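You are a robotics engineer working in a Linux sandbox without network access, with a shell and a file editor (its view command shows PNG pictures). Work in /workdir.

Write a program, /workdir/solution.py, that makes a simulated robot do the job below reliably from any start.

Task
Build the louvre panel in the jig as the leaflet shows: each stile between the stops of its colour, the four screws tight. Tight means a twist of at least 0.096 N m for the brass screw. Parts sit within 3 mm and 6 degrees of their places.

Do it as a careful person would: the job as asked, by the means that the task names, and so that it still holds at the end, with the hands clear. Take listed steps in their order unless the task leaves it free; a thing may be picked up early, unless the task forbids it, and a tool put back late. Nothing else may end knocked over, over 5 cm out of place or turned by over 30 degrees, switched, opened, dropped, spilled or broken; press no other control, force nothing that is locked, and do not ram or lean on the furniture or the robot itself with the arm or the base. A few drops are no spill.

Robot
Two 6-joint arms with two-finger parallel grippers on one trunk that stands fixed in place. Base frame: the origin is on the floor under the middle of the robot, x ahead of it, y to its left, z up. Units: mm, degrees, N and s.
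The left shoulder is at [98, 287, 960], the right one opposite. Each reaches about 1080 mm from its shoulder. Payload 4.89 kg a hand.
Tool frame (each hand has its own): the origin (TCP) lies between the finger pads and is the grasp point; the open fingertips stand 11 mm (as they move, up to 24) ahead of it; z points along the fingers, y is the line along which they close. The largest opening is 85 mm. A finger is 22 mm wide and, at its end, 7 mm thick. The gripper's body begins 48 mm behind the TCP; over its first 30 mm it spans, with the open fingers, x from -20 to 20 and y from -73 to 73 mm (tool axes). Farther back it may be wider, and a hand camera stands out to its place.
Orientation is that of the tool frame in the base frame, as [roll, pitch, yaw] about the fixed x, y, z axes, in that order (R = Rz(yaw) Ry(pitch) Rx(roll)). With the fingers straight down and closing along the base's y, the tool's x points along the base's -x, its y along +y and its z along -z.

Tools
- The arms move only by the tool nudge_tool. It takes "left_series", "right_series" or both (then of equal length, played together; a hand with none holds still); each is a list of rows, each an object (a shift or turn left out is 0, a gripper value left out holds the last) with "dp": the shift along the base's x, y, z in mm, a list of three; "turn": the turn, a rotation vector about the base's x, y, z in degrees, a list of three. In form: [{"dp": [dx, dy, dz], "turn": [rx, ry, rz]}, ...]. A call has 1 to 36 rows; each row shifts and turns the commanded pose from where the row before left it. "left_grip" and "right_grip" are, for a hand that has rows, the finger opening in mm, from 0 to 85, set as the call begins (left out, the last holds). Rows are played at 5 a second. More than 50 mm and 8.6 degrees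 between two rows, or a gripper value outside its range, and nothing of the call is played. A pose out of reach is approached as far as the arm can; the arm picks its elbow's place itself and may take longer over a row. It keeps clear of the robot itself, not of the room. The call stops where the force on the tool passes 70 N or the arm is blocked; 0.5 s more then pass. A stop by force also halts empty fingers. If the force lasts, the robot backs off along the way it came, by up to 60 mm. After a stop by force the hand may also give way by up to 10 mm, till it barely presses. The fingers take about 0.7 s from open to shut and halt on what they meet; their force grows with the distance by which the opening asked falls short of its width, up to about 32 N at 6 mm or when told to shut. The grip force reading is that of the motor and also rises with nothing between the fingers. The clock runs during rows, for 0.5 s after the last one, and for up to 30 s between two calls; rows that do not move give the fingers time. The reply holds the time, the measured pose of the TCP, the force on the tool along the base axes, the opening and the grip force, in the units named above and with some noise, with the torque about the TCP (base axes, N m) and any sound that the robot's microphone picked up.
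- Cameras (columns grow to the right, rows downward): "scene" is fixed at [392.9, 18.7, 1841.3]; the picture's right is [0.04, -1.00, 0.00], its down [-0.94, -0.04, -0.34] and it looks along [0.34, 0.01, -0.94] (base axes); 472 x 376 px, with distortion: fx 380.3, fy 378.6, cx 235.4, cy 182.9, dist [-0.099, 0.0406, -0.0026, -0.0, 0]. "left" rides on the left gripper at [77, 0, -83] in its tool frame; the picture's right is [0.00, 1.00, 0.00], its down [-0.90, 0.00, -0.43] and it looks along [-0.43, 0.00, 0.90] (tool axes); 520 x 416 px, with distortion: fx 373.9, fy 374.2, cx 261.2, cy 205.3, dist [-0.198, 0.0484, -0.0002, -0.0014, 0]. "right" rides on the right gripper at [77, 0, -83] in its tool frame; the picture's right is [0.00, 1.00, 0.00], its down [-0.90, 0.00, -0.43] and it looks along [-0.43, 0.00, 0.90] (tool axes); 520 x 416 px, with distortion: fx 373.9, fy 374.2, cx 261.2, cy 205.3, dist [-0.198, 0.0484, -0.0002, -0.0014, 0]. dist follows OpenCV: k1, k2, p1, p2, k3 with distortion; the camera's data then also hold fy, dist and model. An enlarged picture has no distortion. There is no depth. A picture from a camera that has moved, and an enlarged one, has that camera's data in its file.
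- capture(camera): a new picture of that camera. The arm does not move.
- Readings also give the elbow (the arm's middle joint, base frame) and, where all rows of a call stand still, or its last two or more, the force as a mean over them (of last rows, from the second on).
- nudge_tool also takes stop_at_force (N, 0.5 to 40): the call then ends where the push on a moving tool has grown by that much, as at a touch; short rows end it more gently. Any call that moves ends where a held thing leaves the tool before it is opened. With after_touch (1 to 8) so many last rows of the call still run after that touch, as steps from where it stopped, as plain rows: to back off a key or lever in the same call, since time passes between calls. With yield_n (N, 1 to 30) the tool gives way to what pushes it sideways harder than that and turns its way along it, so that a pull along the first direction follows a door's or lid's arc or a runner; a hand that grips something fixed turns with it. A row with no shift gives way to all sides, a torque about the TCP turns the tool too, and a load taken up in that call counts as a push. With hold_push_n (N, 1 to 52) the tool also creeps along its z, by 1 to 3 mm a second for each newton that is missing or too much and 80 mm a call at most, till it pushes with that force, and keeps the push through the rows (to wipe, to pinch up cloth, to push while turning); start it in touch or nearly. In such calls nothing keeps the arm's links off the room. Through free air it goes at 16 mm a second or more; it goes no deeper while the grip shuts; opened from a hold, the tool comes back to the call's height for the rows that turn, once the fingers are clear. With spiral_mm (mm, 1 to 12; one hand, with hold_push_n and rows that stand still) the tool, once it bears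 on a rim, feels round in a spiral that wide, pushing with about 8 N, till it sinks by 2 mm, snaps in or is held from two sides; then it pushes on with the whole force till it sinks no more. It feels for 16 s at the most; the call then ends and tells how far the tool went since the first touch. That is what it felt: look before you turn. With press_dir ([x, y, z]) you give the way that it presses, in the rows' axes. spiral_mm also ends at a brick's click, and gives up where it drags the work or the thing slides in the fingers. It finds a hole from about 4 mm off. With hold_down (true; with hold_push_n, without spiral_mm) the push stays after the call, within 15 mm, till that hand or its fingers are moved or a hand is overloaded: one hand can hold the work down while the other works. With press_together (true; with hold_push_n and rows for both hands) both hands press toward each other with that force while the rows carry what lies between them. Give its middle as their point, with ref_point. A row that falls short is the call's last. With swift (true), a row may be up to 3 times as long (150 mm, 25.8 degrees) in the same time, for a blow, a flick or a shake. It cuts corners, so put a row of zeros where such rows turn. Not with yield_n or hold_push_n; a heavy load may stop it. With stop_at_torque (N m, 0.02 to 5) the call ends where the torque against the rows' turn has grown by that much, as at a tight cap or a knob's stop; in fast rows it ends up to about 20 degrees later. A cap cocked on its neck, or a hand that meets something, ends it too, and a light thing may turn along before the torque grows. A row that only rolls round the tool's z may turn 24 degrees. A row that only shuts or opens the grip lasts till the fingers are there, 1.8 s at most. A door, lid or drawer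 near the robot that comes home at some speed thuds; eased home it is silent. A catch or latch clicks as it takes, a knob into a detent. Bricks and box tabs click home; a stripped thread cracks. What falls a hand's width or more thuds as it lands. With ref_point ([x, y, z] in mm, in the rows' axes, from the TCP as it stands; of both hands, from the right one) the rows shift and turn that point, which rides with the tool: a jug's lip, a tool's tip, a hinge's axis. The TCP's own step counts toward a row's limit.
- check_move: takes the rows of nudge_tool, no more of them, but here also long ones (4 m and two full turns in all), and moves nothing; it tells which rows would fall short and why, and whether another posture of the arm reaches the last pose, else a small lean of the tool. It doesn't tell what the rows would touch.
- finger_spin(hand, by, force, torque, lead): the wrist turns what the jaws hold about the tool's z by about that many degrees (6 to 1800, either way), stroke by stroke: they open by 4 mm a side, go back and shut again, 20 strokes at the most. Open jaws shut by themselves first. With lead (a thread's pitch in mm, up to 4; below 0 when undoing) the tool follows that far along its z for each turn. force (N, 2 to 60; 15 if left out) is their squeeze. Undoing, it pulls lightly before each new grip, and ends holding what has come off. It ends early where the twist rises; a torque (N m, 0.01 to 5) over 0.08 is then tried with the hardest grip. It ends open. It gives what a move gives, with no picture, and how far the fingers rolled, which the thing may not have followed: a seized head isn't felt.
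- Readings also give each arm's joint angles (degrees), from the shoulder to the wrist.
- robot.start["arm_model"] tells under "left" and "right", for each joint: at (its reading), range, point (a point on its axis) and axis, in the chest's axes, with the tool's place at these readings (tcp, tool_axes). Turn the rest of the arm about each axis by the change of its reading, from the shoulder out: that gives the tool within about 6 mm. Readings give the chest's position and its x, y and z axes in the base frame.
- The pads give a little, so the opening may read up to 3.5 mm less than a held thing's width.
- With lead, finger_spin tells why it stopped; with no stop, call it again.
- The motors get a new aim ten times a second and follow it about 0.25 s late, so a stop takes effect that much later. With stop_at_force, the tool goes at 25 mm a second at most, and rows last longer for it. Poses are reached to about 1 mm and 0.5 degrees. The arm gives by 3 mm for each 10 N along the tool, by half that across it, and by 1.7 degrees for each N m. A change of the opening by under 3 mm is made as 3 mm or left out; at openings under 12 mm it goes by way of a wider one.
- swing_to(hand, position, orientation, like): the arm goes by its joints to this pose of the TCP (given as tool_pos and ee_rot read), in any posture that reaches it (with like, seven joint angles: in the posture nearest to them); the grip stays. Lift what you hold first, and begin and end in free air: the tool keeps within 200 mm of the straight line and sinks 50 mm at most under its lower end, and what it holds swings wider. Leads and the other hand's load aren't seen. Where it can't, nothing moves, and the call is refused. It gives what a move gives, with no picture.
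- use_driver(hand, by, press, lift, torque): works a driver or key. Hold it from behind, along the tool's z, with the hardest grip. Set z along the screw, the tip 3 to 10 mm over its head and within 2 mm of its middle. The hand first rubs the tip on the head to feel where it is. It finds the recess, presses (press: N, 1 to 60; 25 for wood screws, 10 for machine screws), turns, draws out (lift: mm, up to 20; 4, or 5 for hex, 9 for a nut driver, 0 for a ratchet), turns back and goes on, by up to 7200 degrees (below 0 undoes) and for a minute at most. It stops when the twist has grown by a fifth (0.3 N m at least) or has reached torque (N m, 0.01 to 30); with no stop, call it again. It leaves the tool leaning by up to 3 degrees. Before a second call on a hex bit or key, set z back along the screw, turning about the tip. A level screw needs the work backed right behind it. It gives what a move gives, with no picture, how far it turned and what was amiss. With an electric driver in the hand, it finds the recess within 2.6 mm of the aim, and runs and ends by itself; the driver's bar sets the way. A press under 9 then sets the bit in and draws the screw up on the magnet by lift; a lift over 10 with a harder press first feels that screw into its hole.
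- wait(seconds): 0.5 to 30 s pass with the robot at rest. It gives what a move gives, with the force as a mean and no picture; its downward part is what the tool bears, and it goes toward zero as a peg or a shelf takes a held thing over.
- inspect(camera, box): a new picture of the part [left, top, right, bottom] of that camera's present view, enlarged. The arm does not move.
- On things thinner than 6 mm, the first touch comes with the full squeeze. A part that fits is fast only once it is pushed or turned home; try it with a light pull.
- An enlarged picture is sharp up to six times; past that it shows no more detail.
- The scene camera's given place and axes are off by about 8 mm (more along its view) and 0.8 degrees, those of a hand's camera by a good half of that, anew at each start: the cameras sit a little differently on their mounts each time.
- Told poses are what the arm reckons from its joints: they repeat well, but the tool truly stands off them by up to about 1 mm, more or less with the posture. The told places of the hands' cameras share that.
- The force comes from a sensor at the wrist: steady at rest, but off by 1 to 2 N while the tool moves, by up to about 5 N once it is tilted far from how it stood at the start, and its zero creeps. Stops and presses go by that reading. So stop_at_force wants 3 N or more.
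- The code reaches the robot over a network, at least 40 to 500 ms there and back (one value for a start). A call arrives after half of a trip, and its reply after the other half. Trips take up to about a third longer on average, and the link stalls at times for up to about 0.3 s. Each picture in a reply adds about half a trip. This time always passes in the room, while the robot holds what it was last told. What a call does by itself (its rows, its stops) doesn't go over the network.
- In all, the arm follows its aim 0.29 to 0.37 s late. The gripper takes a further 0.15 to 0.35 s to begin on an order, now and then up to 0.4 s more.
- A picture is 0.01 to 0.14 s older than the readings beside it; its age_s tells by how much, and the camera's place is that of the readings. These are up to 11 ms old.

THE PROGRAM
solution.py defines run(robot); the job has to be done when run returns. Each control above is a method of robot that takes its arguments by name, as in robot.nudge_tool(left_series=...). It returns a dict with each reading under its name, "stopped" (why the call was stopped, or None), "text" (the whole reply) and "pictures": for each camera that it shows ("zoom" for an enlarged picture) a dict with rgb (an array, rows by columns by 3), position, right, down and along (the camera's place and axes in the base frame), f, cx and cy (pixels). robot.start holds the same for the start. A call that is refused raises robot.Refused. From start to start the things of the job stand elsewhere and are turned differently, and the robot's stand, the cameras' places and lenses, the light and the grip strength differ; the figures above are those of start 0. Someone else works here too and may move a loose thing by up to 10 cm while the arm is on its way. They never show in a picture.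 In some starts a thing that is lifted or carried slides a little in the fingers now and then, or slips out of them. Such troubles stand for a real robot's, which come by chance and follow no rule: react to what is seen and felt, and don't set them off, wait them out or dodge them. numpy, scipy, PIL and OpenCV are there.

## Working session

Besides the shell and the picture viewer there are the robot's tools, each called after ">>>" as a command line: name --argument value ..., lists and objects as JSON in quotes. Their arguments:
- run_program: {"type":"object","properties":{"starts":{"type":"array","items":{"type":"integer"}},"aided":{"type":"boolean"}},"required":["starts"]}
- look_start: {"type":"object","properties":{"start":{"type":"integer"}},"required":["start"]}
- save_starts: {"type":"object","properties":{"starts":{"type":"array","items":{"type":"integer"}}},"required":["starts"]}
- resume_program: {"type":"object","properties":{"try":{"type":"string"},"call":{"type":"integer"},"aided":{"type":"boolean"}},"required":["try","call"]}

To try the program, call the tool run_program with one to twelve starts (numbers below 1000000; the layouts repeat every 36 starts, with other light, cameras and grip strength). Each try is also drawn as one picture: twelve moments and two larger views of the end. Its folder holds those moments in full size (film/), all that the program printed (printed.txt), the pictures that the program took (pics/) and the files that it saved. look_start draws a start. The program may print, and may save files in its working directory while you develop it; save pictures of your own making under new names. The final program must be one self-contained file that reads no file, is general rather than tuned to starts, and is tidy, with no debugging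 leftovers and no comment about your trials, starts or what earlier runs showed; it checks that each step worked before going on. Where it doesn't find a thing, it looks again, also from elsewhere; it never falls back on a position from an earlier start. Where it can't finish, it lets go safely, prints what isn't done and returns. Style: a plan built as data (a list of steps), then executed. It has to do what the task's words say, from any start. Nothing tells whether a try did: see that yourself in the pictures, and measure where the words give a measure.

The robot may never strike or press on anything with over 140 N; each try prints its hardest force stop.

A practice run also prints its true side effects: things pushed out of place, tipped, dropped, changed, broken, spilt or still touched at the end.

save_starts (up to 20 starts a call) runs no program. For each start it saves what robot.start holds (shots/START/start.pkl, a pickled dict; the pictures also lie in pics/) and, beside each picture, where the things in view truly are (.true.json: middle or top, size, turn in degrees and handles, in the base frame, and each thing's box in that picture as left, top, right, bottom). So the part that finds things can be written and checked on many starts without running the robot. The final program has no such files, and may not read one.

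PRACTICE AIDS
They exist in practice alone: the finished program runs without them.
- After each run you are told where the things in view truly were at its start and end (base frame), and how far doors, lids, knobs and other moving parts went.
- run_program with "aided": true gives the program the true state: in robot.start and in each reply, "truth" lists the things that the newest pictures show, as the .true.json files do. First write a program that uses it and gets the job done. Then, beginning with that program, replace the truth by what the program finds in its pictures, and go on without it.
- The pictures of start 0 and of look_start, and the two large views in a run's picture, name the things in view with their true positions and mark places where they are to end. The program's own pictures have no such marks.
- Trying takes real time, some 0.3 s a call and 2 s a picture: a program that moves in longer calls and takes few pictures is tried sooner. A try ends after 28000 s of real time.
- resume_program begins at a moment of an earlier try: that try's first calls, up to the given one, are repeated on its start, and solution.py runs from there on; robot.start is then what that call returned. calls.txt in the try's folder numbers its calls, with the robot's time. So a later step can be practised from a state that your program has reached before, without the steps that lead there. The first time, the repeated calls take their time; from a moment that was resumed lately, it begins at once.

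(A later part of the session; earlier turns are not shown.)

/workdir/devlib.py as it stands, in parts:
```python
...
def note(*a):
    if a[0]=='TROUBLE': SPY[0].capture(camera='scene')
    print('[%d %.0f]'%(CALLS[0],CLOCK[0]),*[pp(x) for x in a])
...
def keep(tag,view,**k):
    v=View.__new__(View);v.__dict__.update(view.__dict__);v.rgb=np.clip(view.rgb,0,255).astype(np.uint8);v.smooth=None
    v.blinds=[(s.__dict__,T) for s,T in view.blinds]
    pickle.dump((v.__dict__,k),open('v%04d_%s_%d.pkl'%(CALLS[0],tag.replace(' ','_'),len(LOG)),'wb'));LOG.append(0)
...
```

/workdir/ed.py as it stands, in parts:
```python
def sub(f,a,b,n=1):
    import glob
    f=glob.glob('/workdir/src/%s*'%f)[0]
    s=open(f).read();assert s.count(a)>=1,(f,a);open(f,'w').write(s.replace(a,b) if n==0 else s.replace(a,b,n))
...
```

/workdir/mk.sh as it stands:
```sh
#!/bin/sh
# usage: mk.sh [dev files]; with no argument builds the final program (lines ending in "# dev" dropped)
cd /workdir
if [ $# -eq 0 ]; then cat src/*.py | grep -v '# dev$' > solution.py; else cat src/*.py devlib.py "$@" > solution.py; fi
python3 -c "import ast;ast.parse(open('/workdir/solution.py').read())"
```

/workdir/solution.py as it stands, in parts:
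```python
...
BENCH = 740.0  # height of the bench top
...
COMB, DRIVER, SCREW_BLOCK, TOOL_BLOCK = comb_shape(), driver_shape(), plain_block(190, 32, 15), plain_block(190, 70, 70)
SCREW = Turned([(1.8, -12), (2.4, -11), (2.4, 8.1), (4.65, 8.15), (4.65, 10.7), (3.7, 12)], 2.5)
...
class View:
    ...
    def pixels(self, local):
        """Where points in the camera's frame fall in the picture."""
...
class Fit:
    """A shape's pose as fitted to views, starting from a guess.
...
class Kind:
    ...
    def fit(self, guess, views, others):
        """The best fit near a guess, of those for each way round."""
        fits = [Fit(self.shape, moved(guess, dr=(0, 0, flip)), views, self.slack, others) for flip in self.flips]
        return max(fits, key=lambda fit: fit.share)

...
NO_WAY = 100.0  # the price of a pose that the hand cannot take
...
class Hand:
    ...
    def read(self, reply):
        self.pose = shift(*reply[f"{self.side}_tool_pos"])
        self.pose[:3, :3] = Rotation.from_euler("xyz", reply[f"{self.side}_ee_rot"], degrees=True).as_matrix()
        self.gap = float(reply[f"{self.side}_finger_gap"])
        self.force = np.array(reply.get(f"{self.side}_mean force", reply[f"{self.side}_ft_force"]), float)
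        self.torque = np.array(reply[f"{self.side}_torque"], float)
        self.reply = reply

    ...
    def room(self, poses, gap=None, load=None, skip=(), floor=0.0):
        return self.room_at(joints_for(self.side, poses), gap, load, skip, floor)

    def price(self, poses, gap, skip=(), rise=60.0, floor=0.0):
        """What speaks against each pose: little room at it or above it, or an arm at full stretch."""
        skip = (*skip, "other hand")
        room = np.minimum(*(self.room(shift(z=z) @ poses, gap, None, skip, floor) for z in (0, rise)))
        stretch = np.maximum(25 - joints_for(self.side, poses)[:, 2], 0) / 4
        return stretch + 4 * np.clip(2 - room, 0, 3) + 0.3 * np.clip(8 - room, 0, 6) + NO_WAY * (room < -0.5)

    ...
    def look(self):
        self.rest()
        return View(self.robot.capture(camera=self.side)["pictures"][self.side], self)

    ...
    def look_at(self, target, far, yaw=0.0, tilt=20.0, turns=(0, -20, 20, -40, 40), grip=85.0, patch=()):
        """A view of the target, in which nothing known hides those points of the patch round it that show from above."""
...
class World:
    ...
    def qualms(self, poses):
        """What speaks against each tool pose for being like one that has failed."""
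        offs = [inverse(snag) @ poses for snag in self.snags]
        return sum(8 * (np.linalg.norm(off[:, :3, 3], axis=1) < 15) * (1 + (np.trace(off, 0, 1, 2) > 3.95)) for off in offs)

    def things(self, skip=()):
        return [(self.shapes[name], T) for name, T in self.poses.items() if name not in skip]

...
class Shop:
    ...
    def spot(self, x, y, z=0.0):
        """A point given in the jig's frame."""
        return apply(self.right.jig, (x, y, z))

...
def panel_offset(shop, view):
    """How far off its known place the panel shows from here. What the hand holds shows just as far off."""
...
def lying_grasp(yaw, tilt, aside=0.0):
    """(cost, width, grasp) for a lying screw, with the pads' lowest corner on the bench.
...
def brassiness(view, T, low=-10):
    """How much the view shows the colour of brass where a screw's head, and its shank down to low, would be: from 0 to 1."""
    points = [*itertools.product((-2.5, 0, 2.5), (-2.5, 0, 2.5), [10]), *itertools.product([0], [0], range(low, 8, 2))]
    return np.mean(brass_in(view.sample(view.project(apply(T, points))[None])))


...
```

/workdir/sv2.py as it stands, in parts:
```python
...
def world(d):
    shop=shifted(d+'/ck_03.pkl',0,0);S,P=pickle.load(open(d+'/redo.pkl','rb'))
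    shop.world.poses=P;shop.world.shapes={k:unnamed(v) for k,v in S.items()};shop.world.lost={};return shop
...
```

```bash
cd /workdir && sed -n 1990,2475p solution.py
```

```text
    world = shop.world
    if "screw block" not in world.poses:
        return []
    view = shop.left.look_at(apply(world.poses["screw block"], (0, 0, 15)), 220, tilt=20)
    if not world.refit("screw block", [view], (4, 4, 0, 0, 0, 2)):
        raise Trouble("the screw block is not where it was")
    seats = [facing(T[:3, 3], BENCH + 16, [0])[0] for T in block_seats(world)]
    merits = np.array([mottling(view, T) for T in seats])
    return [seats[k] for k in np.argsort(-np.minimum(merits, 0.25), kind="stable") if merits[k] > 0.11]


def brass_in(colours):
    r, g, b = (colours[..., k] + 8 for k in range(3))
    return ramp(r * b / (g * g), 0.85, 0.55) * (r > 1.02 * g)


def brassiness(view, T, low=-10):
    """How much the view shows the colour of brass where a screw's head, and its shank down to low, would be: from 0 to 1."""
    points = [*itertools.product((-2.5, 0, 2.5), (-2.5, 0, 2.5), [10]), *itertools.product([0], [0], range(low, 8, 2))]
    return np.mean(brass_in(view.sample(view.project(apply(T, points))[None])))


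def loose_screws(shop, view, centre, reach, count):
    """(merit, pose) for what looks like a screw round a point, lying or on its head, on the bench or on something; the best first."""
    kind, things = KINDS["screw"], shop.world.on_bench()
    known = [(shop.world.shapes[name], T) for name, T in shop.world.poses.items() if name in ("leaflet", "driver", *SLATS, *SCREWS)]
    known += [(SCREW, T) for T in block_seats(shop.world) if shop.block_in_use]
    found = []
    for score, T in kind.guesses([view], centre, (reach, reach), count, known, Relief(things, centre, reach)):
        way = view.pose[:3, 3] - T[:3, 3]
        on_head = shift(*T[:3, 3] + 8.6 * way / way[2]) @ turn(x=180)
        fits = [kind.fit(T, [view], things), Fit(SCREW, on_head, [view], (8, 8, 0, 0, 0, 0), things)] if score > 0.2 else []
        found += [(fit.share + fit.support + brassiness(view, fit.pose), fit.pose) for fit in fits]
    return sorted(found, key=lambda pair: -pair[0])


def agreement(T, views, things):
    """How many edges a screw at about this pose explains in these views, and how much it looks like one, from 0 to 3."""
    fits = [Fit(SCREW, T, [view], (0.8, 0.8, 0.8, 2, 2, 0), things) for view in views]
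    return np.mean([(fit.score, fit.share + fit.support + brassiness(view, fit.pose)) for fit, view in zip(fits, views)], 0)


def propped_poses(views, point, things):
    """Likely poses for a screw close to a point that has one end on the ground and leans on something."""
    turns = np.array([turn(z=yaw) @ turn(y=dip) for dip in (24, 36, 48, 60, 72) for yaw in range(0, 360, 12)])
    feet = point + np.array([*itertools.product(np.arange(-21, 22, 1.5), np.arange(-21, 22, 1.5), [0])])
    feet[:, 2] = Relief(things, point, 24)(feet) + 3.5
    lines, scores = feet[:, None, None] + turns[:, None, :3, 2] * np.arange(0, 21, 5)[:, None], 0.0
    for view in views:
        pixels = view.project(lines)
        brass = view.sample(pixels.reshape(len(feet), -1, 2), cv2.GaussianBlur(brass_in(view.smooth), (0, 0), 3))
        scores += (brass.reshape(pixels.shape[:3]).mean(2) - 0.3) * (10 + np.linalg.norm(pixels[:, :, 0] - pixels[:, :, -1], axis=2))
    guesses = [shift(*lines[scores[:, k].argmax(), k, 2]) @ turns[k] for k in np.argsort(-scores.max(0))[:8]]
    return [Fit(SCREW, T @ turn(x=flip), views, (1.5, 2, 2, 8, 8, 0), things).pose for T in guesses for flip in (0, 180)]


def screw_near(shop, point):
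    """The pose of the loose screw within a few cm of a point, from close by; None if there is none."""
    views = [look_down_at(shop, point, 170)]
    found = loose_screws(shop, views[0], point, 44, 5)
    merit, T = found[0] if found else (0.0, None)
    if found and brassiness(views[0], T) > 0.4 and (merit < 2.6 or on_its_head(T)):
        for side in (-1, 1):
            with contextlib.suppress(NoWay):
                views.append(look_down_at(shop, T[:3, 3], 170, side))
        poses = [T, *propped_poses(views, T[:3, 3], shop.world.on_bench())]
        edges, merits = np.transpose([agreement(pose, views, shop.world.on_bench()) for pose in poses])
        best = edges.argmax() if edges.max() > edges[0] + 2 else 0
        merit, T = merits[best] if best else merit, poses[best]
    return T if merit > 1.9 else None


def likely_places(shop, name):
    """Yields points where a loose screw may lie: where it was last, then what overviews of the bench show."""
    last, checked = [np.r_[T[:2, 3], BENCH] for T in [shop.world.lost.get(name)] if T is not None], []
    yield from (point + (0, 0, Relief(shop.world.on_bench(), point, 10, 10)(point) - BENCH + 3) for point in last)
    for x, y in [*(apply(inverse(shop.right.jig), point)[:2] for point in last), *SCREW_SPOTS]:
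        with contextlib.suppress(NoWay):
            view, = shop.overview(shop.left, [(x, y)], 300)
            found = loose_screws(shop, view, shop.spot(x, y), 220, 16)
            for merit, T in found[:6]:
                if (merit > 1.6 or brassiness(view, T) > 0.55) and all(np.linalg.norm(T[:3, 3] - point) > 15 for point in checked):
                    checked.append(T[:3, 3])
                    yield T[:3, 3]


def find_screw(shop, name):
    for point in likely_places(shop, name):
        with contextlib.suppress(NoWay):
            T = screw_near(shop, point)
            if T is not None:
                return T
    raise Trouble("no screw is to be seen")


def screw_rests(shop):
    """Poses for a screw on the free bench and what speaks against each, the best first: they let it be taken by its head."""
    spots = np.array([shop.spot(x, y, BENCH - PLATE) for x in range(-120, 181, 20) for y in range(190, 581, 30)])
    room = gaps_to(spots[:, None], np.zeros(1), shop.world.things(), BENCH + 1)
    spots, room = spots[room > 20], room[room > 20]
    rests = np.array([flat(*spot, yaw) @ KINDS["screw"].rest for spot in spots for yaw in range(0, 360, 15)])
    slanting, steep = (np.minimum(shop.left.price(rests @ lying_grasp(0, tilt)[2], 19.0, (), 30.0, BENCH + 1), 20).reshape(len(spots), -1)
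                       for tilt in (-60, 0))
    costs = slanting + (np.roll(slanting, 1, 1) + np.roll(slanting, -1, 1)) / 4
    costs = (costs + 0.3 * steep.mean(1)[:, None] + 0.1 * np.maximum(50 - room, 0)[:, None]).ravel()
    return rests[np.argsort(costs)], np.sort(costs)


def sweep_screw(shop, name):
    """With the shut fingertips, tips a screw off its head, or sweeps one that allows no grip into the open. Tells where to."""
    hand, world, T = shop.left, shop.world, shop.world.poses[name]
    tall = on_its_head(T)
    spot, tip = lying_flat(T)[:3, 3] - (0, 0, 3.4), np.array([*itertools.product((-11, 11), (-7, 7), [fingertip(0)])])
    tools = np.array([turn(z=heading("left", spot) + yaw) @ turn(y=-lean) @ turn(z=spin) @ FINGERS_DOWN @ shift(z=-fingertip(0))
                      for yaw in (-90, -45, 0, 45, 90) for lean in (8, 20, 32, 44) for spin in range(0, 360, 30)])
    tools[:, 2, 3] -= spread_out(tools, tip)[:, :, 2].min(1)
    tools = tools[hand.room(shift(*spot + (0, 0, 35)) @ tools, 0.0, skip=(name, "other hand")) > -12]
    options = []
    for yaw, aside in itertools.product(range(0, 360, 15), (0, -5, 5, -9, 9)):
        way, middle = turn(z=yaw)[:3, 0], spot + aside * turn(z=yaw)[:3, 1]
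        room = gaps_to((spot + 35 * way)[None, None], np.zeros(1), world.things(skip=(name,)), spot[2] + 1)[0]
        x, y, _ = apply(inverse(hand.jig), spot + 35 * way)
        if room > 2 and x > -150 and (abs(x) > 90 or abs(y) > 120):  # neither off the bench nor in among the slats
            back = 18 + 8 * abs(T[:3, 2] @ way)
            costs = np.max([hand.price(shift(*middle + far * way) @ tools, 0.0, (name,), 25.0, spot[2] + 1)
                            for far in np.linspace(-back, 20, 4)], 0)
            costs += way @ unit(spot - shoulder("left")) * 4 + max(30 - room, 0) / 3 + abs(aside) * (0.2 + np.abs(tools[:, :3, 0] @ way))
            starts = shift(*middle - back * way) @ tools
            costs += world.qualms(starts) + spread_out(tools, tip)[:, :, 2].mean(1) / 2
            options.append((costs.min(), starts[costs.argmin()], way, back))
    cost, start, way, back = min(options, key=lambda option: option[0], default=[NO_WAY] * 4)
    if cost > 0.9 * NO_WAY:
        raise Trouble("the screw lies where the fingers cannot get at it")
    hand.travel(above(start, 25), 0.0)
    hand.settle(above(start, 25))
    if not hand.slide((0, 0, -21), 5.0):
        hand.slide((0, 0, -7), 3.0, 1.0)
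    if tall:
        hand.line(above(hand.aim, 13), 7)
    if hand.slide((back + (10 if tall else 22)) * way + (0, 0, 1), 8.0, 2.0) or hand.pose[2, 3] > start[2, 3] + 3:
        world.snags.append(start)
    hand.line(above(hand.aim, 25), 8)
    world.lost[name] = shift(*(15 if tall else 30) * way) @ world.poses.pop(name)
    return world.lost[name][:3, 3]


def lay_handy(shop, name):
    """Lays a screw that cannot be taken by its head where it can, or at least nearer to that. Tells where it lies."""
    hand, (rests, costs) = shop.left, screw_rests(shop)
    if hand.held != name:
        T = lying_flat(shop.world.poses[name])
        square = [lying_grasp(yaw, tilt) for yaw in range(0, 360, 90) for tilt in range(-60, 45, 4)]
        anyhow = [lying_grasp(*way) for way in itertools.product(range(0, 360, 5), range(-60, 45, 6), (0, -0.6, 0.6, -1, 1))]
        choice = (choose_grasp(hand, name, square, rests[costs < costs[0] + 8][:12], 30.0, T, 11)
                  or choose_grasp(hand, name, anyhow, (), 30.0, T, 20))
        if choice is None:
            return sweep_screw(shop, name)
        level = inverse(shop.world.poses[name]) @ T
        take(hand, name, (*choice[:2], level @ choice[2]), LYING_SLACK, 30.0, touch=True)
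        hand.load = SCREW, hand.load[1] @ level
    set_down(hand, rests[np.argsort(costs + hand.price(rests @ inverse(hand.load[1]), hand.gap + 6, floor=BENCH + 1))])
    shop.world.lost[name] = shop.world.poses.pop(name)
    return shop.world.lost[name][:3, 3]


def held_by_head(hand):
    return hand.load[1][2, 2] < -0.75 and 7 < hand.gap < 11


def pick_screw(shop, name, seats):
    hand, world = shop.left, shop.world
    for other in set(SCREWS) - shop.seated:
        world.drop(other)
    if shop.tries or not {"comb", "screw block"} <= set(world.poses):
        shop.survey_supplies()
    if (shop.block_in_use and name not in world.lost) != (shop.tries % 3 == 2):  # every third try starts at the less likely place
        standing = standing_screws(shop)
        shop.block_in_use = len(standing) > 0
        options = [(abs(lean - 15) / 8 + abs(yaw) / 30, 9.0, turn(z=yaw) @ head_grasp(lean))
                   for lean in (0, 10, 16, 22, 28, 33, 37) for yaw in (0, -25, 25, -50, 50, -75, 75)]
        for T in standing:
            world.put(name, SCREW, T)
            choice = choose_grasp(hand, name, options, seats, 30.0)
            if choice is not None:
                return take(hand, name, choice, (2, 2, 0, 1, 1, 0), 30.0)
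        world.drop(name)
    T = find_screw(shop, name)
    options = [((60 - tilt) / 4, *lying_grasp(0, -tilt)[1:]) for tilt in (60, 56, 52, 48)]
    for limit in (18 if shop.tries % 2 else NO_WAY, *[NO_WAY] * 4):  # every other try, it rather moves a screw out of a tight spot
        world.put(name, SCREW, T)
        choice = None if T[2, 2] < 0 else choose_grasp(hand, name, options, seats, 30.0, limit=limit)
        if choice is not None:
            return take(hand, name, choice, LYING_SLACK, 30.0, touch=True)
        T = screw_near(shop, sweep_screw(shop, name) if on_its_head(T) else lay_handy(shop, name))
        if T is None:
            break
    raise Trouble("the screw does not lie where it can be taken")


def find_hole(view, place):
    """The middle of the screw hole near its place, or None if it does not show."""
    spots = place + np.dstack([*np.mgrid[-7:7.1:0.5, -7:7.1:0.5], np.zeros((29, 29))])
    light = cv2.GaussianBlur(view.sample(view.project(spots)).sum(2), (0, 0), 3)
    fit = Fit(HOLE, shift(*spots.reshape(-1, 3)[light.argmin()]), [view], (1, 1, 0, 0, 0, 0))
    return fit.pose[:3, 3] if fit.share > 0.6 and light.min() < 0.55 * np.median(light) else None


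def stands_in_hole(shop, name, view, hole):
    """Whether a screw shows standing in a hole, by its outline and its colour. If so, it counts as seated."""
    fit = Fit(SCREW, facing(hole, STARTED, [0])[0], [view], (1.5, 1.5, 1, 2, 2, 0), shop.world.things(skip=(name,)))
    brass = brassiness(view, fit.pose, 0)
    shows = fit.share > 0.2 and brass > 0.15 and fit.share + brass > 0.75
    if not shows or fit.pose[2, 3] > STARTED + 4 or np.linalg.norm(fit.pose[:2, 3] - hole[:2]) > 3.5:
        return False
    shop.world.put(name, SCREW, facing(fit.pose[:3, 3], STARTED, [0])[0])
    shop.seated.add(name)
    return True


def straighten_bead(shop, side, end, force):
    """Pushes an end of a bead back against the jig's outer stops, with the right hand's shut fingertips."""
    hand = shop.right
    shop.park(shop.left)
    options = [(lean / 3 - y / 10, hand.jig @ shift(48 * side, y * end, 37.5 + 0.2 * lean) @ turn(0.5 * lean, -0.87 * lean))
               for lean in (0, 6, 12, 16) for y in (0, 18, 36)]
    costs, poses = (np.array(part) for part in zip(*options))
    poses = poses @ turn(z=90) @ FINGERS_DOWN @ shift(z=-fingertip(0))
    start = poses[np.argmin(costs + hand.price(shift(21 * side, 0, 12) @ poses, 0.0))]
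    hand.travel(above(start, 25), 0.0)
    hand.settle(above(start, 25))
    if not hand.slide((0, 0, -25), 4.0, 2.0):
        hand.slide((24 * side, 0, 0), force, 1.0)
        hand.line(moved(hand.aim, (-4 * side, 0, 0)), 4)
    hand.line(above(hand.aim, 25), 12)
    shop.park(hand)


def line_up(shop, name, side, end):
    """The middle of a screw's hole, or None if the screw stands in it. A bead that has swung inboard there is pushed back first."""
    hand = shop.left
    place = apply(hand.jig, (95 * side, HOLE_X * end, 44))
    for force, allowed in ((0.0, 2.2), (5.0, 2.2), (9.0, 2.6), (13.0, 3.2)):
        if force:
            straighten_bead(shop, side, end, force)
        hole = find_hole(look_down_at(shop, place, 160), place)
        if hole is None and stands_in_hole(shop, name, hand.look_at(place, 170, heading("left", place), 50), place):
            return None
        if hole is not None and side * (place[0] - hole[0]) < allowed:
            return hole
    raise Trouble("the screw hole does not show in its place")


def fit_screw(shop, name, side, end):
    hand = shop.left
    shop.park(shop.right)
    if hand.held and (shop.tries % 2 == 0 or not held_by_head(hand)):
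        lay_handy(shop, name)
    hole = line_up(shop, name, side, end)
    if hole is None:
        return
    seats = facing(hole, STARTED, range(-45, 46, 15))
    if not hand.held:
        pick_screw(shop, name, seats)
    seat = seats[best_seat(hand, [above(seat, 1) for seat in seats], 30.0)]
    hover = above(seat, 21) @ inverse(hand.load[1])
    beside = moved(hover, shop.spot(104 * side, 150, 52) - hole)  # the way along the bead keeps the screw off the open slats
    if hand.room([beside], load=hand.load)[0] > 14:
        hand.travel(beside)
    hand.travel(hover)
    for dx, dy in WIDE_SEARCH:
        view = hand.look()
        check_load(hand, view, (0.5, 0.4, 0.8, 3, 6, 0))
        seen = find_hole(view, hole)  # seen in one picture, the hole and the screw share most of the camera's error
        goal = moved(seat @ shift(dx, dy), 0 if seen is None else 0.7 * (seen - hole)) @ inverse(hand.load[1])
        hand.settle(above(goal, 14))
        hand.slide((0, 0, -15), 3.5, 1.0)
        short = hand.pose[2, 3] - goal[2, 3]
        if short < 3.5:
            break
        hand.line(above(hand.aim, 21 - short), 6)
    else:
        raise Trouble("the screw does not enter its hole")
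    leave(hand, 30.0)
    shop.world.lost[name] = shop.world.poses.pop(name)
    view = hand.look()
    if not stands_in_hole(shop, name, view, hole):
        raise Trouble("the screw does not stand in its hole")


# ---------------------------------------------------------------- the electric driver
# It runs while it is pushed onto a screw, until its clutch clicks. The left hand holds it at a slant, to reach the far screws.

AIM_OFFSETS = [(0, 0, 0), (0, 0, 0), (1, 0, 0), (-1, 0, 0), (0, 1, 0), (0, -1, 0)]  # try by try
BLOCK_SLACK = (3, 3, 0, 0, 0, 2)


def driver_seats(shop, name):
    """The driver's poses with its tip on a screw's head."""
    head = apply(shop.world.poses[name], (0, 0, 12))
    return facing(head, head[2] + BIT, range(0, 360, 15))


def pick_driver(shop):
    hand, world = shop.left, shop.world
    if shop.tries or not {"driver", "tool block"} <= set(world.poses):
        shop.survey_supplies()
    if not {"driver", "tool block"} <= set(world.poses):
        raise Trouble("the electric driver and its block are not to be seen")
    T = world.poses["driver"]
    view = hand.look_at(apply(T, (0, 0, -30)), 200, heading("left", T[:3, 3]), 35)
    if not world.refit("driver", [view], (4, 4, 1, 0.5, 0.5, 4)):
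        raise Trouble("the electric driver is not where it was")
    world.refit("tool block", [view], BLOCK_SLACK)
    shop.driver_yaw = yaw_of(T) + (yaw_of(world.poses["tool block"]) - yaw_of(T) + 45) % 90 - 45
    options = [(abs(lean - 46) / 4 + flip % 180 / 45, 42.0, turn(z=flip) @ shift(z=-24) @ turn(y=-lean) @ FINGERS_DOWN)
               for flip in range(0, 360, 90) for lean in (42, 46, 50, 54)]
    seats = [above(seat, 2) for seat in driver_seats(shop, SCREWS[0])]
    take(hand, "driver", choose_grasp(hand, "driver", options, seats, 50.0), (2, 2, 1.5, 0.6, 0.6, 2), 50.0)
    hand.line(above(hand.aim, 36), 12)


def squared(held):
    """The driver's pose in the tool frame, turned so that its sides lie flat on the pads."""
    side = held[:3, :3] @ np.round(held[1, :3])
    return turn(*np.degrees(np.cross(side, (0, 1, 0)))) @ held


def check_driver(shop):
    """The left camera sees the driver's body but not its tip, so as a rule only a large slide is taken from its view."""
    hand = shop.left
    load, across = hand.load, np.abs(hand.load[1][1, :2])  # the driver is held fast along this direction, and swings about it
    hand.load = DRIVER, squared(load[1])
    check_load(hand, hand.look(), (*(4 - 3 * across), 6, *(1 + 7 * across), 1))
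    x, y, z = apply(inverse(load[1]) @ hand.load[1], (0, 0, -BIT))
    if np.hypot(x, y) < 12 and abs(z + BIT) < 3.5 and shop.tries % 3 < 2:
        hand.load = load


def standing_out(view, T):
    """How much a bit with its tip at this pose differs from what lies on either side of it."""
    across = unit(np.cross(T[:3, 2], T[:3, 3] - view.pose[:3, 3]))
    spots = apply(T, [(0, 0, z) for z in range(6, 61, 2)])[:, None] + np.outer([-4.6, -1.6, 0, 1.6, 4.6], across)
    colours = view.sample(view.project(spots))
    return np.sqrt(np.linalg.norm(colours[:, 1:4, None] - colours[:, None, ::4], axis=3).min(2)).mean()


def find_tip(views, tool, held):
    """The fit of the bit's end, sought along the arc on which it can swing. The bit mirrors its background, so its edges are faint."""
    def merit(fit):
        x, y, z = apply(inverse(tool), fit.pose[:3, 3]) - tip[:3, 3] * (1, 0, 1)
        return fit.share * np.prod([standing_out(view, fit.pose) for view in views]) / (30 + np.hypot(x, z)) / (20 + y * y)

    tip = squared(held) @ shift(z=-BIT)
    return max((Fit(TIP, tool @ shift(y=aside) @ turn(y=swing) @ tip, views, (2.5, 2.5, 3, 1, 1, 0))
                for swing in np.linspace(-9, 9, 13) for aside in (-1.5, 1.5)), key=merit)


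def sight_screw(shop, name):
    """The way from the bit's tip to the screw's head, as the right camera sees the two from three sides.

    This also shows how far the driver has swung in the fingers."""
    left, world = shop.left, shop.world
    screw, guess = world.poses[name], left.pose @ left.load[1] @ shift(z=-BIT)
    views = [shop.right.look_at(apply(screw, (0, 0, 22)), 200, yaw, 50, (0, -15, 15)) for yaw in (25, 60, 95)]
    tip = find_tip(views, left.pose, left.load[1])
    guesses = [screw, *(above(screw, z - screw[2, 3]) for z in np.linspace(DRIVEN, STARTED, 4) if shop.tries)]
    head = max((Fit(SCREW, T, views, (2.5, 2.5, 2.5, 1, 1, 0), world.things(skip=(name,))) for T in guesses), key=lambda fit: fit.score)
    if min(tip.share, head.share) < 0.5:
        raise Trouble("the bit and the screw are not to be seen")
    if abs(head.pose[2, 3] - screw[2, 3]) > 2:
        screw[2, 3] = np.clip(head.pose[2, 3], DRIVEN, STARTED)
    thought, seen = apply(inverse(left.pose), [guess[:3, 3], tip.pose[:3, 3] + difference(head.pose, screw)[0]])
    left.load = DRIVER, turn(*np.degrees(np.cross(unit(thought), unit(seen)))) @ left.load[1]
    return apply(head.pose, (0, 0, 12)) - tip.pose[:3, 3]


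def aim_driver(shop, name):
    """Brings the bit upright over a screw and sights it. Tells the hand's pose that sets the tip on the screw's head."""
    hand = shop.left
    for again in range(3):
        seats = driver_seats(shop, name)
        seats.sort(key=lambda T: (T @ inverse(hand.load[1]))[:3, 2] @ (shoulder("left") - T[:3, 3]))  # the straightest wrist first
        seat = seats[best_seat(hand, [above(seat, 2) for seat in seats], 20.0)]
        shop.park(shop.right)
        hand.travel(above(seat, 22) @ inverse(hand.load[1]))
        if not again:
            check_driver(shop)
        hand.settle(above(seat, 16) @ inverse(hand.load[1]))
        way = sight_screw(shop, name)
        if np.hypot(*way[:2]) < 10:
            return moved(hand.pose, way)
    raise Trouble("the driver keeps swinging in the fingers")


def hold_bead(shop, name):
    """Sets the right hand's shut fingertips on the bead, beside a screw and the driver."""
    hand = shop.right
    x, y, _ = apply(inverse(hand.jig), shop.world.poses[name][:3, 3])
    options = [(abs(apart - 60) / 10 + abs(lean - 40) / 8 + abs(yaw - 90) / 15,
                hand.jig @ flat(90 * np.sign(x), y - apart, 44, yaw) @ turn(z=flip) @ grasp_pose(0, 0, 0, tilt, 0))
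               for apart in (50, 80) if y - apart > -128 for lean in (24, 32, 40, 50, 60) for yaw in range(30, 121, 15)
               for flip, tilt in ((0, lean), (180, -lean))]
    costs, poses = (np.array(part) for part in zip(*options))
    room = hand.room(shift(z=25) @ poses, 0.0)
    costs += hand.price(shift(z=6) @ poses, 0.0, rise=20.0) + np.maximum(22 - room, 0) + NO_WAY * (room < 8)
    if costs.min() < NO_WAY:
        hand.travel(above(poses[costs.argmin()], 20), 0.0)
        if not hand.slide((0, 0, -16), 5.0):
            hand.slide((0, 0, -9), 4.0, 1.0)
        hand.line(above(hand.aim, -1))


def withdraw(shop, name, idle):
    """Draws the bit out. It clings to the screw, so the twist is taken off it and the other hand holds the work down."""
    hand = shop.left
    try:
        hold_bead(shop, name)
    finally:
        hand.rest()
        for _ in range(3):
            twist = hand.torque[2] - idle
            if abs(twist) < 0.08:
                break
            hand.play([moved(hand.aim, dr=(0, 0, np.round(9 * twist) / 2))] * 2)
        hand.line(above(hand.aim, 14), 2)
        hand.line(above(hand.aim, 18), 9)
        hand.aim = hand.pose
    shop.right.line(above(shop.right.aim, 20), 10)
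    shop.park(shop.right)


def tighten(shop, name):
    hand, world = shop.left, shop.world
    shop.park(shop.right)
    if hand.held != "driver":
        pick_driver(shop)
    goal = moved(aim_driver(shop, name), AIM_OFFSETS[shop.tries % len(AIM_OFFSETS)])
    hand.line(above(goal, 6), 6)
    hand.settle(above(goal, 6))
    met = hand.slide((0, 0, -15), 4.0, 1.0)
    idle, clicked = hand.torque[2], False
    for push in (13, 18):
        height = np.inf
        while met and height - hand.pose[2, 3] > 0.5 and not clicked and abs(hand.torque[2] - idle) < 0.3:
            height = hand.pose[2, 3]
            hand.play([hand.aim] * 15, hold_push_n=push, press_dir=[0, 0, -1])
            clicked = "click" in str(hand.reply.get("heard"))
    tight = clicked or abs(hand.torque[2] - idle) > 0.15
    sunk = apply(hand.pose @ hand.load[1], (0, 0, -BIT))[2] - 10
    world.poses[name][2, 3] = np.clip(sunk, DRIVEN, STARTED)
    if not tight:
        hand.line(above(hand.aim, 4), 2)  # so that the driver stops running
    withdraw(shop, name, idle)
    if not tight or sunk > DRIVEN + 3:
        raise Trouble("the screw has not been driven home")


def put_driver_back(shop):
    hand, world = shop.left, shop.world
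    if hand.held != "driver":
        return
    if shop.tries:
        spot = apply(world.poses["tool block"], (0, 0, 70))
        if not world.refit("tool block", [hand.look_at(spot, 280, heading("left", spot), 45)], BLOCK_SLACK):
            raise Trouble("the tool block is not where it was")
    if shop.tries % 2:
        aim_driver(shop, SCREWS[-1])
    shop.park(shop.right)
    home = flat(*apply(world.poses["tool block"], (HOLDER, 0, 6.5 + BIT)), shop.driver_yaw)
    hand.travel(above(home, 85) @ inverse(hand.load[1]))
    check_driver(shop)
    for dx, dy in WIDE_SEARCH:
        goal = home @ shift(3 * dx, 3 * dy) @ inverse(hand.load[1])
        hand.settle(above(goal, 72))
        hand.slide((0, 0, -18), 5.0, 1.0)
        for _ in range(4):  # once in the socket, the bit may rub
            if 3 < hand.pose[2, 3] - goal[2, 3] < 63.5:
                hand.slide((0, 0, goal[2, 3] + 1 - hand.pose[2, 3]), 10.0, 2.0)
        short = hand.pose[2, 3] - goal[2, 3]
        if short < 6:
            return leave(hand, 70.0)
        hand.line(above(hand.aim, 72 - short), 10)
    raise Trouble("the driver does not go into its place")


# ---------------------------------------------------------------- the plan
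```

```bash
cd /workdir && cp solution.py /tmp/before.py && grep -n -B2 -A3 -E 'return views$|return across$' src/50_shop.py src/60_slats.py | cut -c1-170; grep -v '# dev$' src/*.py | awk -F'py:' 'length($2)>130{print}'; cat ed.py
```

```text
src/50_shop.py-79-        views = [hand.look_at(self.spot(x + dx, min(y + dy, 480)), far) for x, y in spots]
src/50_shop.py-80-        [keep("survey", view) for view in views]  # dev
src/50_shop.py:81:        return views
src/50_shop.py-82-
src/50_shop.py-83-    def search(self, names, views, centre, half):
src/50_shop.py-84-        """Finds anew those of the named things that are neither in their places nor in a hand."""
--
src/50_shop.py-99-        views = self.overview(self.right, RIGHT_SIDE)
src/50_shop.py-100-        self.search(WOODWORK, views, (40, -260), (300, 500))
src/50_shop.py:101:        return views
src/50_shop.py-102-
src/50_shop.py-103-    def survey_supplies(self):
src/50_shop.py-104-        """Finds what stands to the left of the jig: the drivers in their block, the slats, the screw block."""
--
src/50_shop.py-121-            middle = np.mean([world.poses[name][:2, 3] for name in SLATS], 0)
src/50_shop.py-122-            world.put("comb", COMB, flat(*middle, BENCH, yaw_of(world.poses[SLATS[0]]) + 90))
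src/50_shop.py:123:        return views
src/50_shop.py-124-
src/50_shop.py-125-    def hunt(self, hand, name, overview):
src/50_shop.py-126-        """Finds a part that may have fallen and lie anyhow: where it was last, else where its colour shows."""
--
src/60_slats.py-95-    across = panel_offset(shop, hand.look())[:3, 3] @ guess[:3, 1]
src/60_slats.py-96-    note("sight", np.array([x, z, pitch]), across)  # dev
src/60_slats.py:97:    return across
src/60_slats.py-98-
src/60_slats.py-99-
src/60_slats.py-100-def enter_slat(shop, place):
src/45_hand.py:        brass = shape is SCREW and fit.share > 0.3 and brassiness(views[0], fit.pose, 0) > 0.6  # in dim light, a screw's edges fade
src/50_shop.py:            fit = max((Fit(TOOL_BLOCK, T, views, (5, 5, 0, 0, 0, 12), [(DRIVER, top)]) for T in guesses), key=lambda fit: fit.share)
src/50_shop.py:        patch = np.array([*itertools.product(np.linspace(-0.5, 0.5, 24) * (length + 16), np.linspace(-0.5, 0.5, 6) * (width + 26), [0])])
src/55_woodwork.py:        costs = costs + hand.world.qualms(T @ grasps) + NO_WAY * (hand.room(hovers, width + 5, None, (name, "other hand"), floor) < -0.5)
src/60_slats.py:               for x, y in ((-20, -20), (-50, 20)) for yaw in (90, 70, 110, 180, 0) for roll in range(-45, 46, 15) for held in helds]
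src/60_slats.py:    fits = [Fit(SLAT, place @ shift(z=out), [view], (2, 0.5, 5, 1, 2, 0.3), world.things(skip=(name,))) for out in (0, 10, 20, 30)]
src/70_screws.py:    """(merit, pose) for what looks like a screw round a point, lying or on its head, on the bench or on something; the best first."""
src/70_screws.py:    known = [(shop.world.shapes[name], T) for name, T in shop.world.poses.items() if name in ("leaflet", "driver", *SLATS, *SCREWS)]
src/70_screws.py:        scores += (brass.reshape(pixels.shape[:3]).mean(2) - 0.3) * (10 + np.linalg.norm(pixels[:, :, 0] - pixels[:, :, -1], axis=2))
src/70_screws.py:                if (merit > 1.6 or brassiness(view, T) > 0.55) and all(np.linalg.norm(T[:3, 3] - point) > 15 for point in checked):
src/70_screws.py:    slanting, steep = (np.minimum(shop.left.price(rests @ lying_grasp(0, tilt)[2], 19.0, (), 30.0, BENCH + 1), 20).reshape(len(spots), -1)
src/70_screws.py:            costs += way @ unit(spot - shoulder("left")) * 4 + max(30 - room, 0) / 3 + abs(aside) * (0.2 + np.abs(tools[:, :3, 0] @ way))
src/70_screws.py:    for limit in (18 if shop.tries % 2 else NO_WAY, *[NO_WAY] * 4):  # every other try, it rather moves a screw out of a tight spot
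src/70_screws.py:    """The middle of a screw's hole, or None if the screw stands in it. A bead that has swung inboard there is pushed back first."""
src/80_driver.py:    """The fit of the bit's end, sought along the arc on which it can swing. The bit mirrors its background, so its edges are faint."""
src/80_driver.py:    head = max((Fit(SCREW, T, views, (2.5, 2.5, 2.5, 1, 1, 0), world.things(skip=(name,))) for T in guesses), key=lambda fit: fit.score)
src/80_driver.py:        seats.sort(key=lambda T: (T @ inverse(hand.load[1]))[:3, 2] @ (shoulder("left") - T[:3, 3]))  # the straightest wrist first
src/90_plan.py:    *((f"stand {name} in its hole", fit_screw, name, *corner) for name, corner in zip(SCREWS, itertools.product((1, -1), (-1, 1)))),
def sub(f,a,b,n=1):
    import glob
    f=glob.glob('/workdir/src/%s*'%f)[0]
    s=open(f).read();assert s.count(a)>=1,(f,a);open(f,'w').write(s.replace(a,b) if n==0 else s.replace(a,b,n))
def cut(f,a,b,new):
    "replace from a up to (not including) b"
    import glob
    f=glob.glob('/workdir/src/%s*'%f)[0]
    s=open(f).read();i=s.index(a);j=s.index(b,i) if b else len(s);open(f,'w').write(s[:i]+new+s[j:])
```

```bash
cd /workdir && python3 - <<'E'
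from ed import *
sub('45','''        brass = shape is SCREW and fit.share > 0.3 and brassiness(views[0], fit.pose, 0) > 0.6  # in dim light, a screw's edges fade''',
'''        brass = shape is SCREW and fit.share > 0.3 and brassiness(views[0], fit.pose, 0) > 0.6  # its edges fade in dim light''')
sub('50','''            fit = max((Fit(TOOL_BLOCK, T, views, (5, 5, 0, 0, 0, 12), [(DRIVER, top)]) for T in guesses), key=lambda fit: fit.share)''',
'''            fit = max((Fit(TOOL_BLOCK, T, views, (5, 5, 0, 0, 0, 12), [(DRIVER, top)]) for T in guesses),
                      key=lambda fit: fit.share)''')
sub('50','''(length + 16), np.linspace(-0.5, 0.5, 6)''','''(length + 16),
                                             np.linspace(-0.5, 0.5, 6)''')
sub('50','''        views = [hand.look_at(self.spot(x + dx, min(y + dy, 480)), far) for x, y in spots]
        [keep("survey", view) for view in views]  # dev
        return views
''','''        return [hand.look_at(self.spot(x + dx, min(y + dy, 480)), far) for x, y in spots]
''')
sub('55','''        costs = costs + hand.world.qualms(T @ grasps) + NO_WAY * (hand.room(''','''        costs = costs + hand.world.qualms(T @ grasps)
        costs = costs + NO_WAY * (hand.room(''')
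sub('60','''for yaw in (90, 70, 110, 180, 0) for roll''','''for yaw in (90, 70, 110, 180, 0)
               for roll''')
sub('60','''world.things(skip=(name,))) for out in (0, 10, 20, 30)]''','''world.things(skip=(name,)))
            for out in (0, 10, 20, 30)]''')
sub('60','''    across = panel_offset(shop, hand.look())[:3, 3] @ guess[:3, 1]
    note("sight", np.array([x, z, pitch]), across)  # dev
    return across
''','''    note("sight", np.array([x, z, pitch]))  # dev
    return panel_offset(shop, hand.look())[:3, 3] @ guess[:3, 1]
''')
sub('70','''lying or on its head, on the bench or on something; the best first."""''','''lying or on its head; the best first."""''')
sub('70','''in shop.world.poses.items() if name in ("leaflet"''','''in shop.world.poses.items()
             if name in ("leaflet"''')
sub('70','''        scores += (brass.reshape(pixels.shape[:3]).mean(2) - 0.3) * (10 + np.linalg.norm(pixels[:, :, 0] - pixels[:, :, -1], axis=2))''',
'''        lengths = np.linalg.norm(pixels[:, :, 0] - pixels[:, :, -1], axis=2)
        scores += (brass.reshape(pixels.shape[:3]).mean(2) - 0.3) * (10 + lengths)''')
sub('70','''                if (merit > 1.6 or brassiness(view, T) > 0.55) and all(np.linalg.norm(T[:3, 3] - point) > 15 for point in checked):''',
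'''                fresh = all(np.linalg.norm(T[:3, 3] - point) > 15 for point in checked)
                if fresh and (merit > 1.6 or brassiness(view, T) > 0.55):''')
sub('70','''    slanting, steep = (np.minimum(shop.left.price(rests @ lying_grasp(0, tilt)[2], 19.0, (), 30.0, BENCH + 1), 20).reshape(len(spots), -1)
                       for tilt in (-60, 0))''','''    prices = [shop.left.price(rests @ lying_grasp(0, tilt)[2], 19.0, (), 30.0, BENCH + 1) for tilt in (-60, 0)]
    slanting, steep = np.minimum(prices, 20).reshape(2, len(spots), -1)''')
sub('70','''max(30 - room, 0) / 3 + abs(aside) *''','''max(30 - room, 0) / 3
            costs += abs(aside) *''')
sub('70','''  # every other try, it rather moves a screw out of a tight spot''','''  # every other try first moves a screw out of a tight spot''')
sub('70','''or None if the screw stands in it. A bead that''','''or None if the screw stands in it.

    A bead that''')
sub('80','''on which it can swing. The bit mirrors''','''on which it can swing.

    The bit mirrors''')
sub('80','''for T in guesses), key=lambda fit: fit.score)''','''for T in guesses),
               key=lambda fit: fit.score)''')
sub('80','''  # the straightest wrist first''','''  # straightest wrist first''')
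sub('90','''fit_screw, name, *corner) for name''','''fit_screw, name, *corner)
      for name''')
E
./mk.sh && diff /tmp/before.py solution.py | grep '^>' | cut -c1-140; awk 'length>130' solution.py; grep -n 'keep(' src/*.py devlib.py | head -20
```

```text
>         brass = shape is SCREW and fit.share > 0.3 and brassiness(views[0], fit.pose, 0) > 0.6  # its edges fade in dim light
>         return [hand.look_at(self.spot(x + dx, min(y + dy, 480)), far) for x, y in spots]
>             fit = max((Fit(TOOL_BLOCK, T, views, (5, 5, 0, 0, 0, 12), [(DRIVER, top)]) for T in guesses),
>                       key=lambda fit: fit.share)
>         patch = np.array([*itertools.product(np.linspace(-0.5, 0.5, 24) * (length + 16),
>                                              np.linspace(-0.5, 0.5, 6) * (width + 26), [0])])
>         costs = costs + hand.world.qualms(T @ grasps)
>         costs = costs + NO_WAY * (hand.room(hovers, width + 5, None, (name, "other hand"), floor) < -0.5)
>                for x, y in ((-20, -20), (-50, 20)) for yaw in (90, 70, 110, 180, 0)
>                for roll in range(-45, 46, 15) for held in helds]
>     return panel_offset(shop, hand.look())[:3, 3] @ guess[:3, 1]
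>     fits = [Fit(SLAT, place @ shift(z=out), [view], (2, 0.5, 5, 1, 2, 0.3), world.things(skip=(name,)))
>             for out in (0, 10, 20, 30)]
>     """(merit, pose) for what looks like a screw round a point, lying or on its head; the best first."""
>     known = [(shop.world.shapes[name], T) for name, T in shop.world.poses.items()
>              if name in ("leaflet", "driver", *SLATS, *SCREWS)]
>         lengths = np.linalg.norm(pixels[:, :, 0] - pixels[:, :, -1], axis=2)
>         scores += (brass.reshape(pixels.shape[:3]).mean(2) - 0.3) * (10 + lengths)
>                 fresh = all(np.linalg.norm(T[:3, 3] - point) > 15 for point in checked)
>                 if fresh and (merit > 1.6 or brassiness(view, T) > 0.55):
>     prices = [shop.left.price(rests @ lying_grasp(0, tilt)[2], 19.0, (), 30.0, BENCH + 1) for tilt in (-60, 0)]
>     slanting, steep = np.minimum(prices, 20).reshape(2, len(spots), -1)
>             costs += way @ unit(spot - shoulder("left")) * 4 + max(30 - room, 0) / 3
>             costs += abs(aside) * (0.2 + np.abs(tools[:, :3, 0] @ way))
>     for limit in (18 if shop.tries % 2 else NO_WAY, *[NO_WAY] * 4):  # every other try first moves a screw out of a tight spot
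>     """The middle of a screw's hole, or None if the screw stands in it.
> 
>     A bead that has swung inboard there is pushed back first."""
>     """The fit of the bit's end, sought along the arc on which it can swing.
> 
>     The bit mirrors its background, so its edges are faint."""
>     head = max((Fit(SCREW, T, views, (2.5, 2.5, 2.5, 1, 1, 0), world.things(skip=(name,))) for T in guesses),
>                key=lambda fit: fit.score)
>         seats.sort(key=lambda T: (T @ inverse(hand.load[1]))[:3, 2] @ (shoulder("left") - T[:3, 3]))  # straightest wrist first
>     *((f"stand {name} in its hole", fit_screw, name, *corner)
>       for name, corner in zip(SCREWS, itertools.product((1, -1), (-1, 1)))),
src/50_shop.py:139:                [keep("hunt " + name, view, T=pose, centre=centre, world=dict(world.poses)) for view in views]  # dev
src/50_shop.py:156:        keep("pre " + name, view, T=T)  # dev
src/55_woodwork.py:71:    keep("hover " + name, view, T=world.poses[name])  # dev
src/55_woodwork.py:117:    keep("load " + hand.held, view, T=fit.pose)  # dev
src/55_woodwork.py:330:    keep("panel", view)  # dev
src/60_slats.py:41:    keep("watch", view, T=fit.pose)  # dev
src/70_screws.py:76:    keep("block", view)  # dev
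src/70_screws.py:135:    keep("lying", views[0])  # dev
src/70_screws.py:143:                keep("propped", views[-1], T=T)  # dev
src/70_screws.py:285:    keep("hole", view)  # dev
src/70_screws.py:376:    keep("stood", view)  # dev
src/80_driver.py:24:    keep("pre driver", view, T=T)  # dev
src/80_driver.py:81:    [keep("sight", view, T=guess @ shift(z=BIT), screw=screw) for view in views]  # dev
devlib.py:27:def keep(tag,view,**k):
```

```bash
cd /workdir && python3 - <<'E'
import dis,builtins,types,importlib.util
spec=importlib.util.spec_from_file_location('s','solution.py');m=importlib.util.module_from_spec(spec);spec.loader.exec_module(m)
def walk(c):
    yield c
    for k in c.co_consts:
        if isinstance(k,types.CodeType): yield from walk(k)
for c in walk(compile(open('solution.py').read(),'s','exec')):
    for i in dis.get_instructions(c):
        if i.opname=='LOAD_GLOBAL' and not hasattr(m,i.argval) and not hasattr(builtins,i.argval): print('UNDEF',c.co_name,i.argval)
print('ok')
E
rm -rf src_067; cp -r src src_067; cp solution.py final_067.py
```

```text
ok
```

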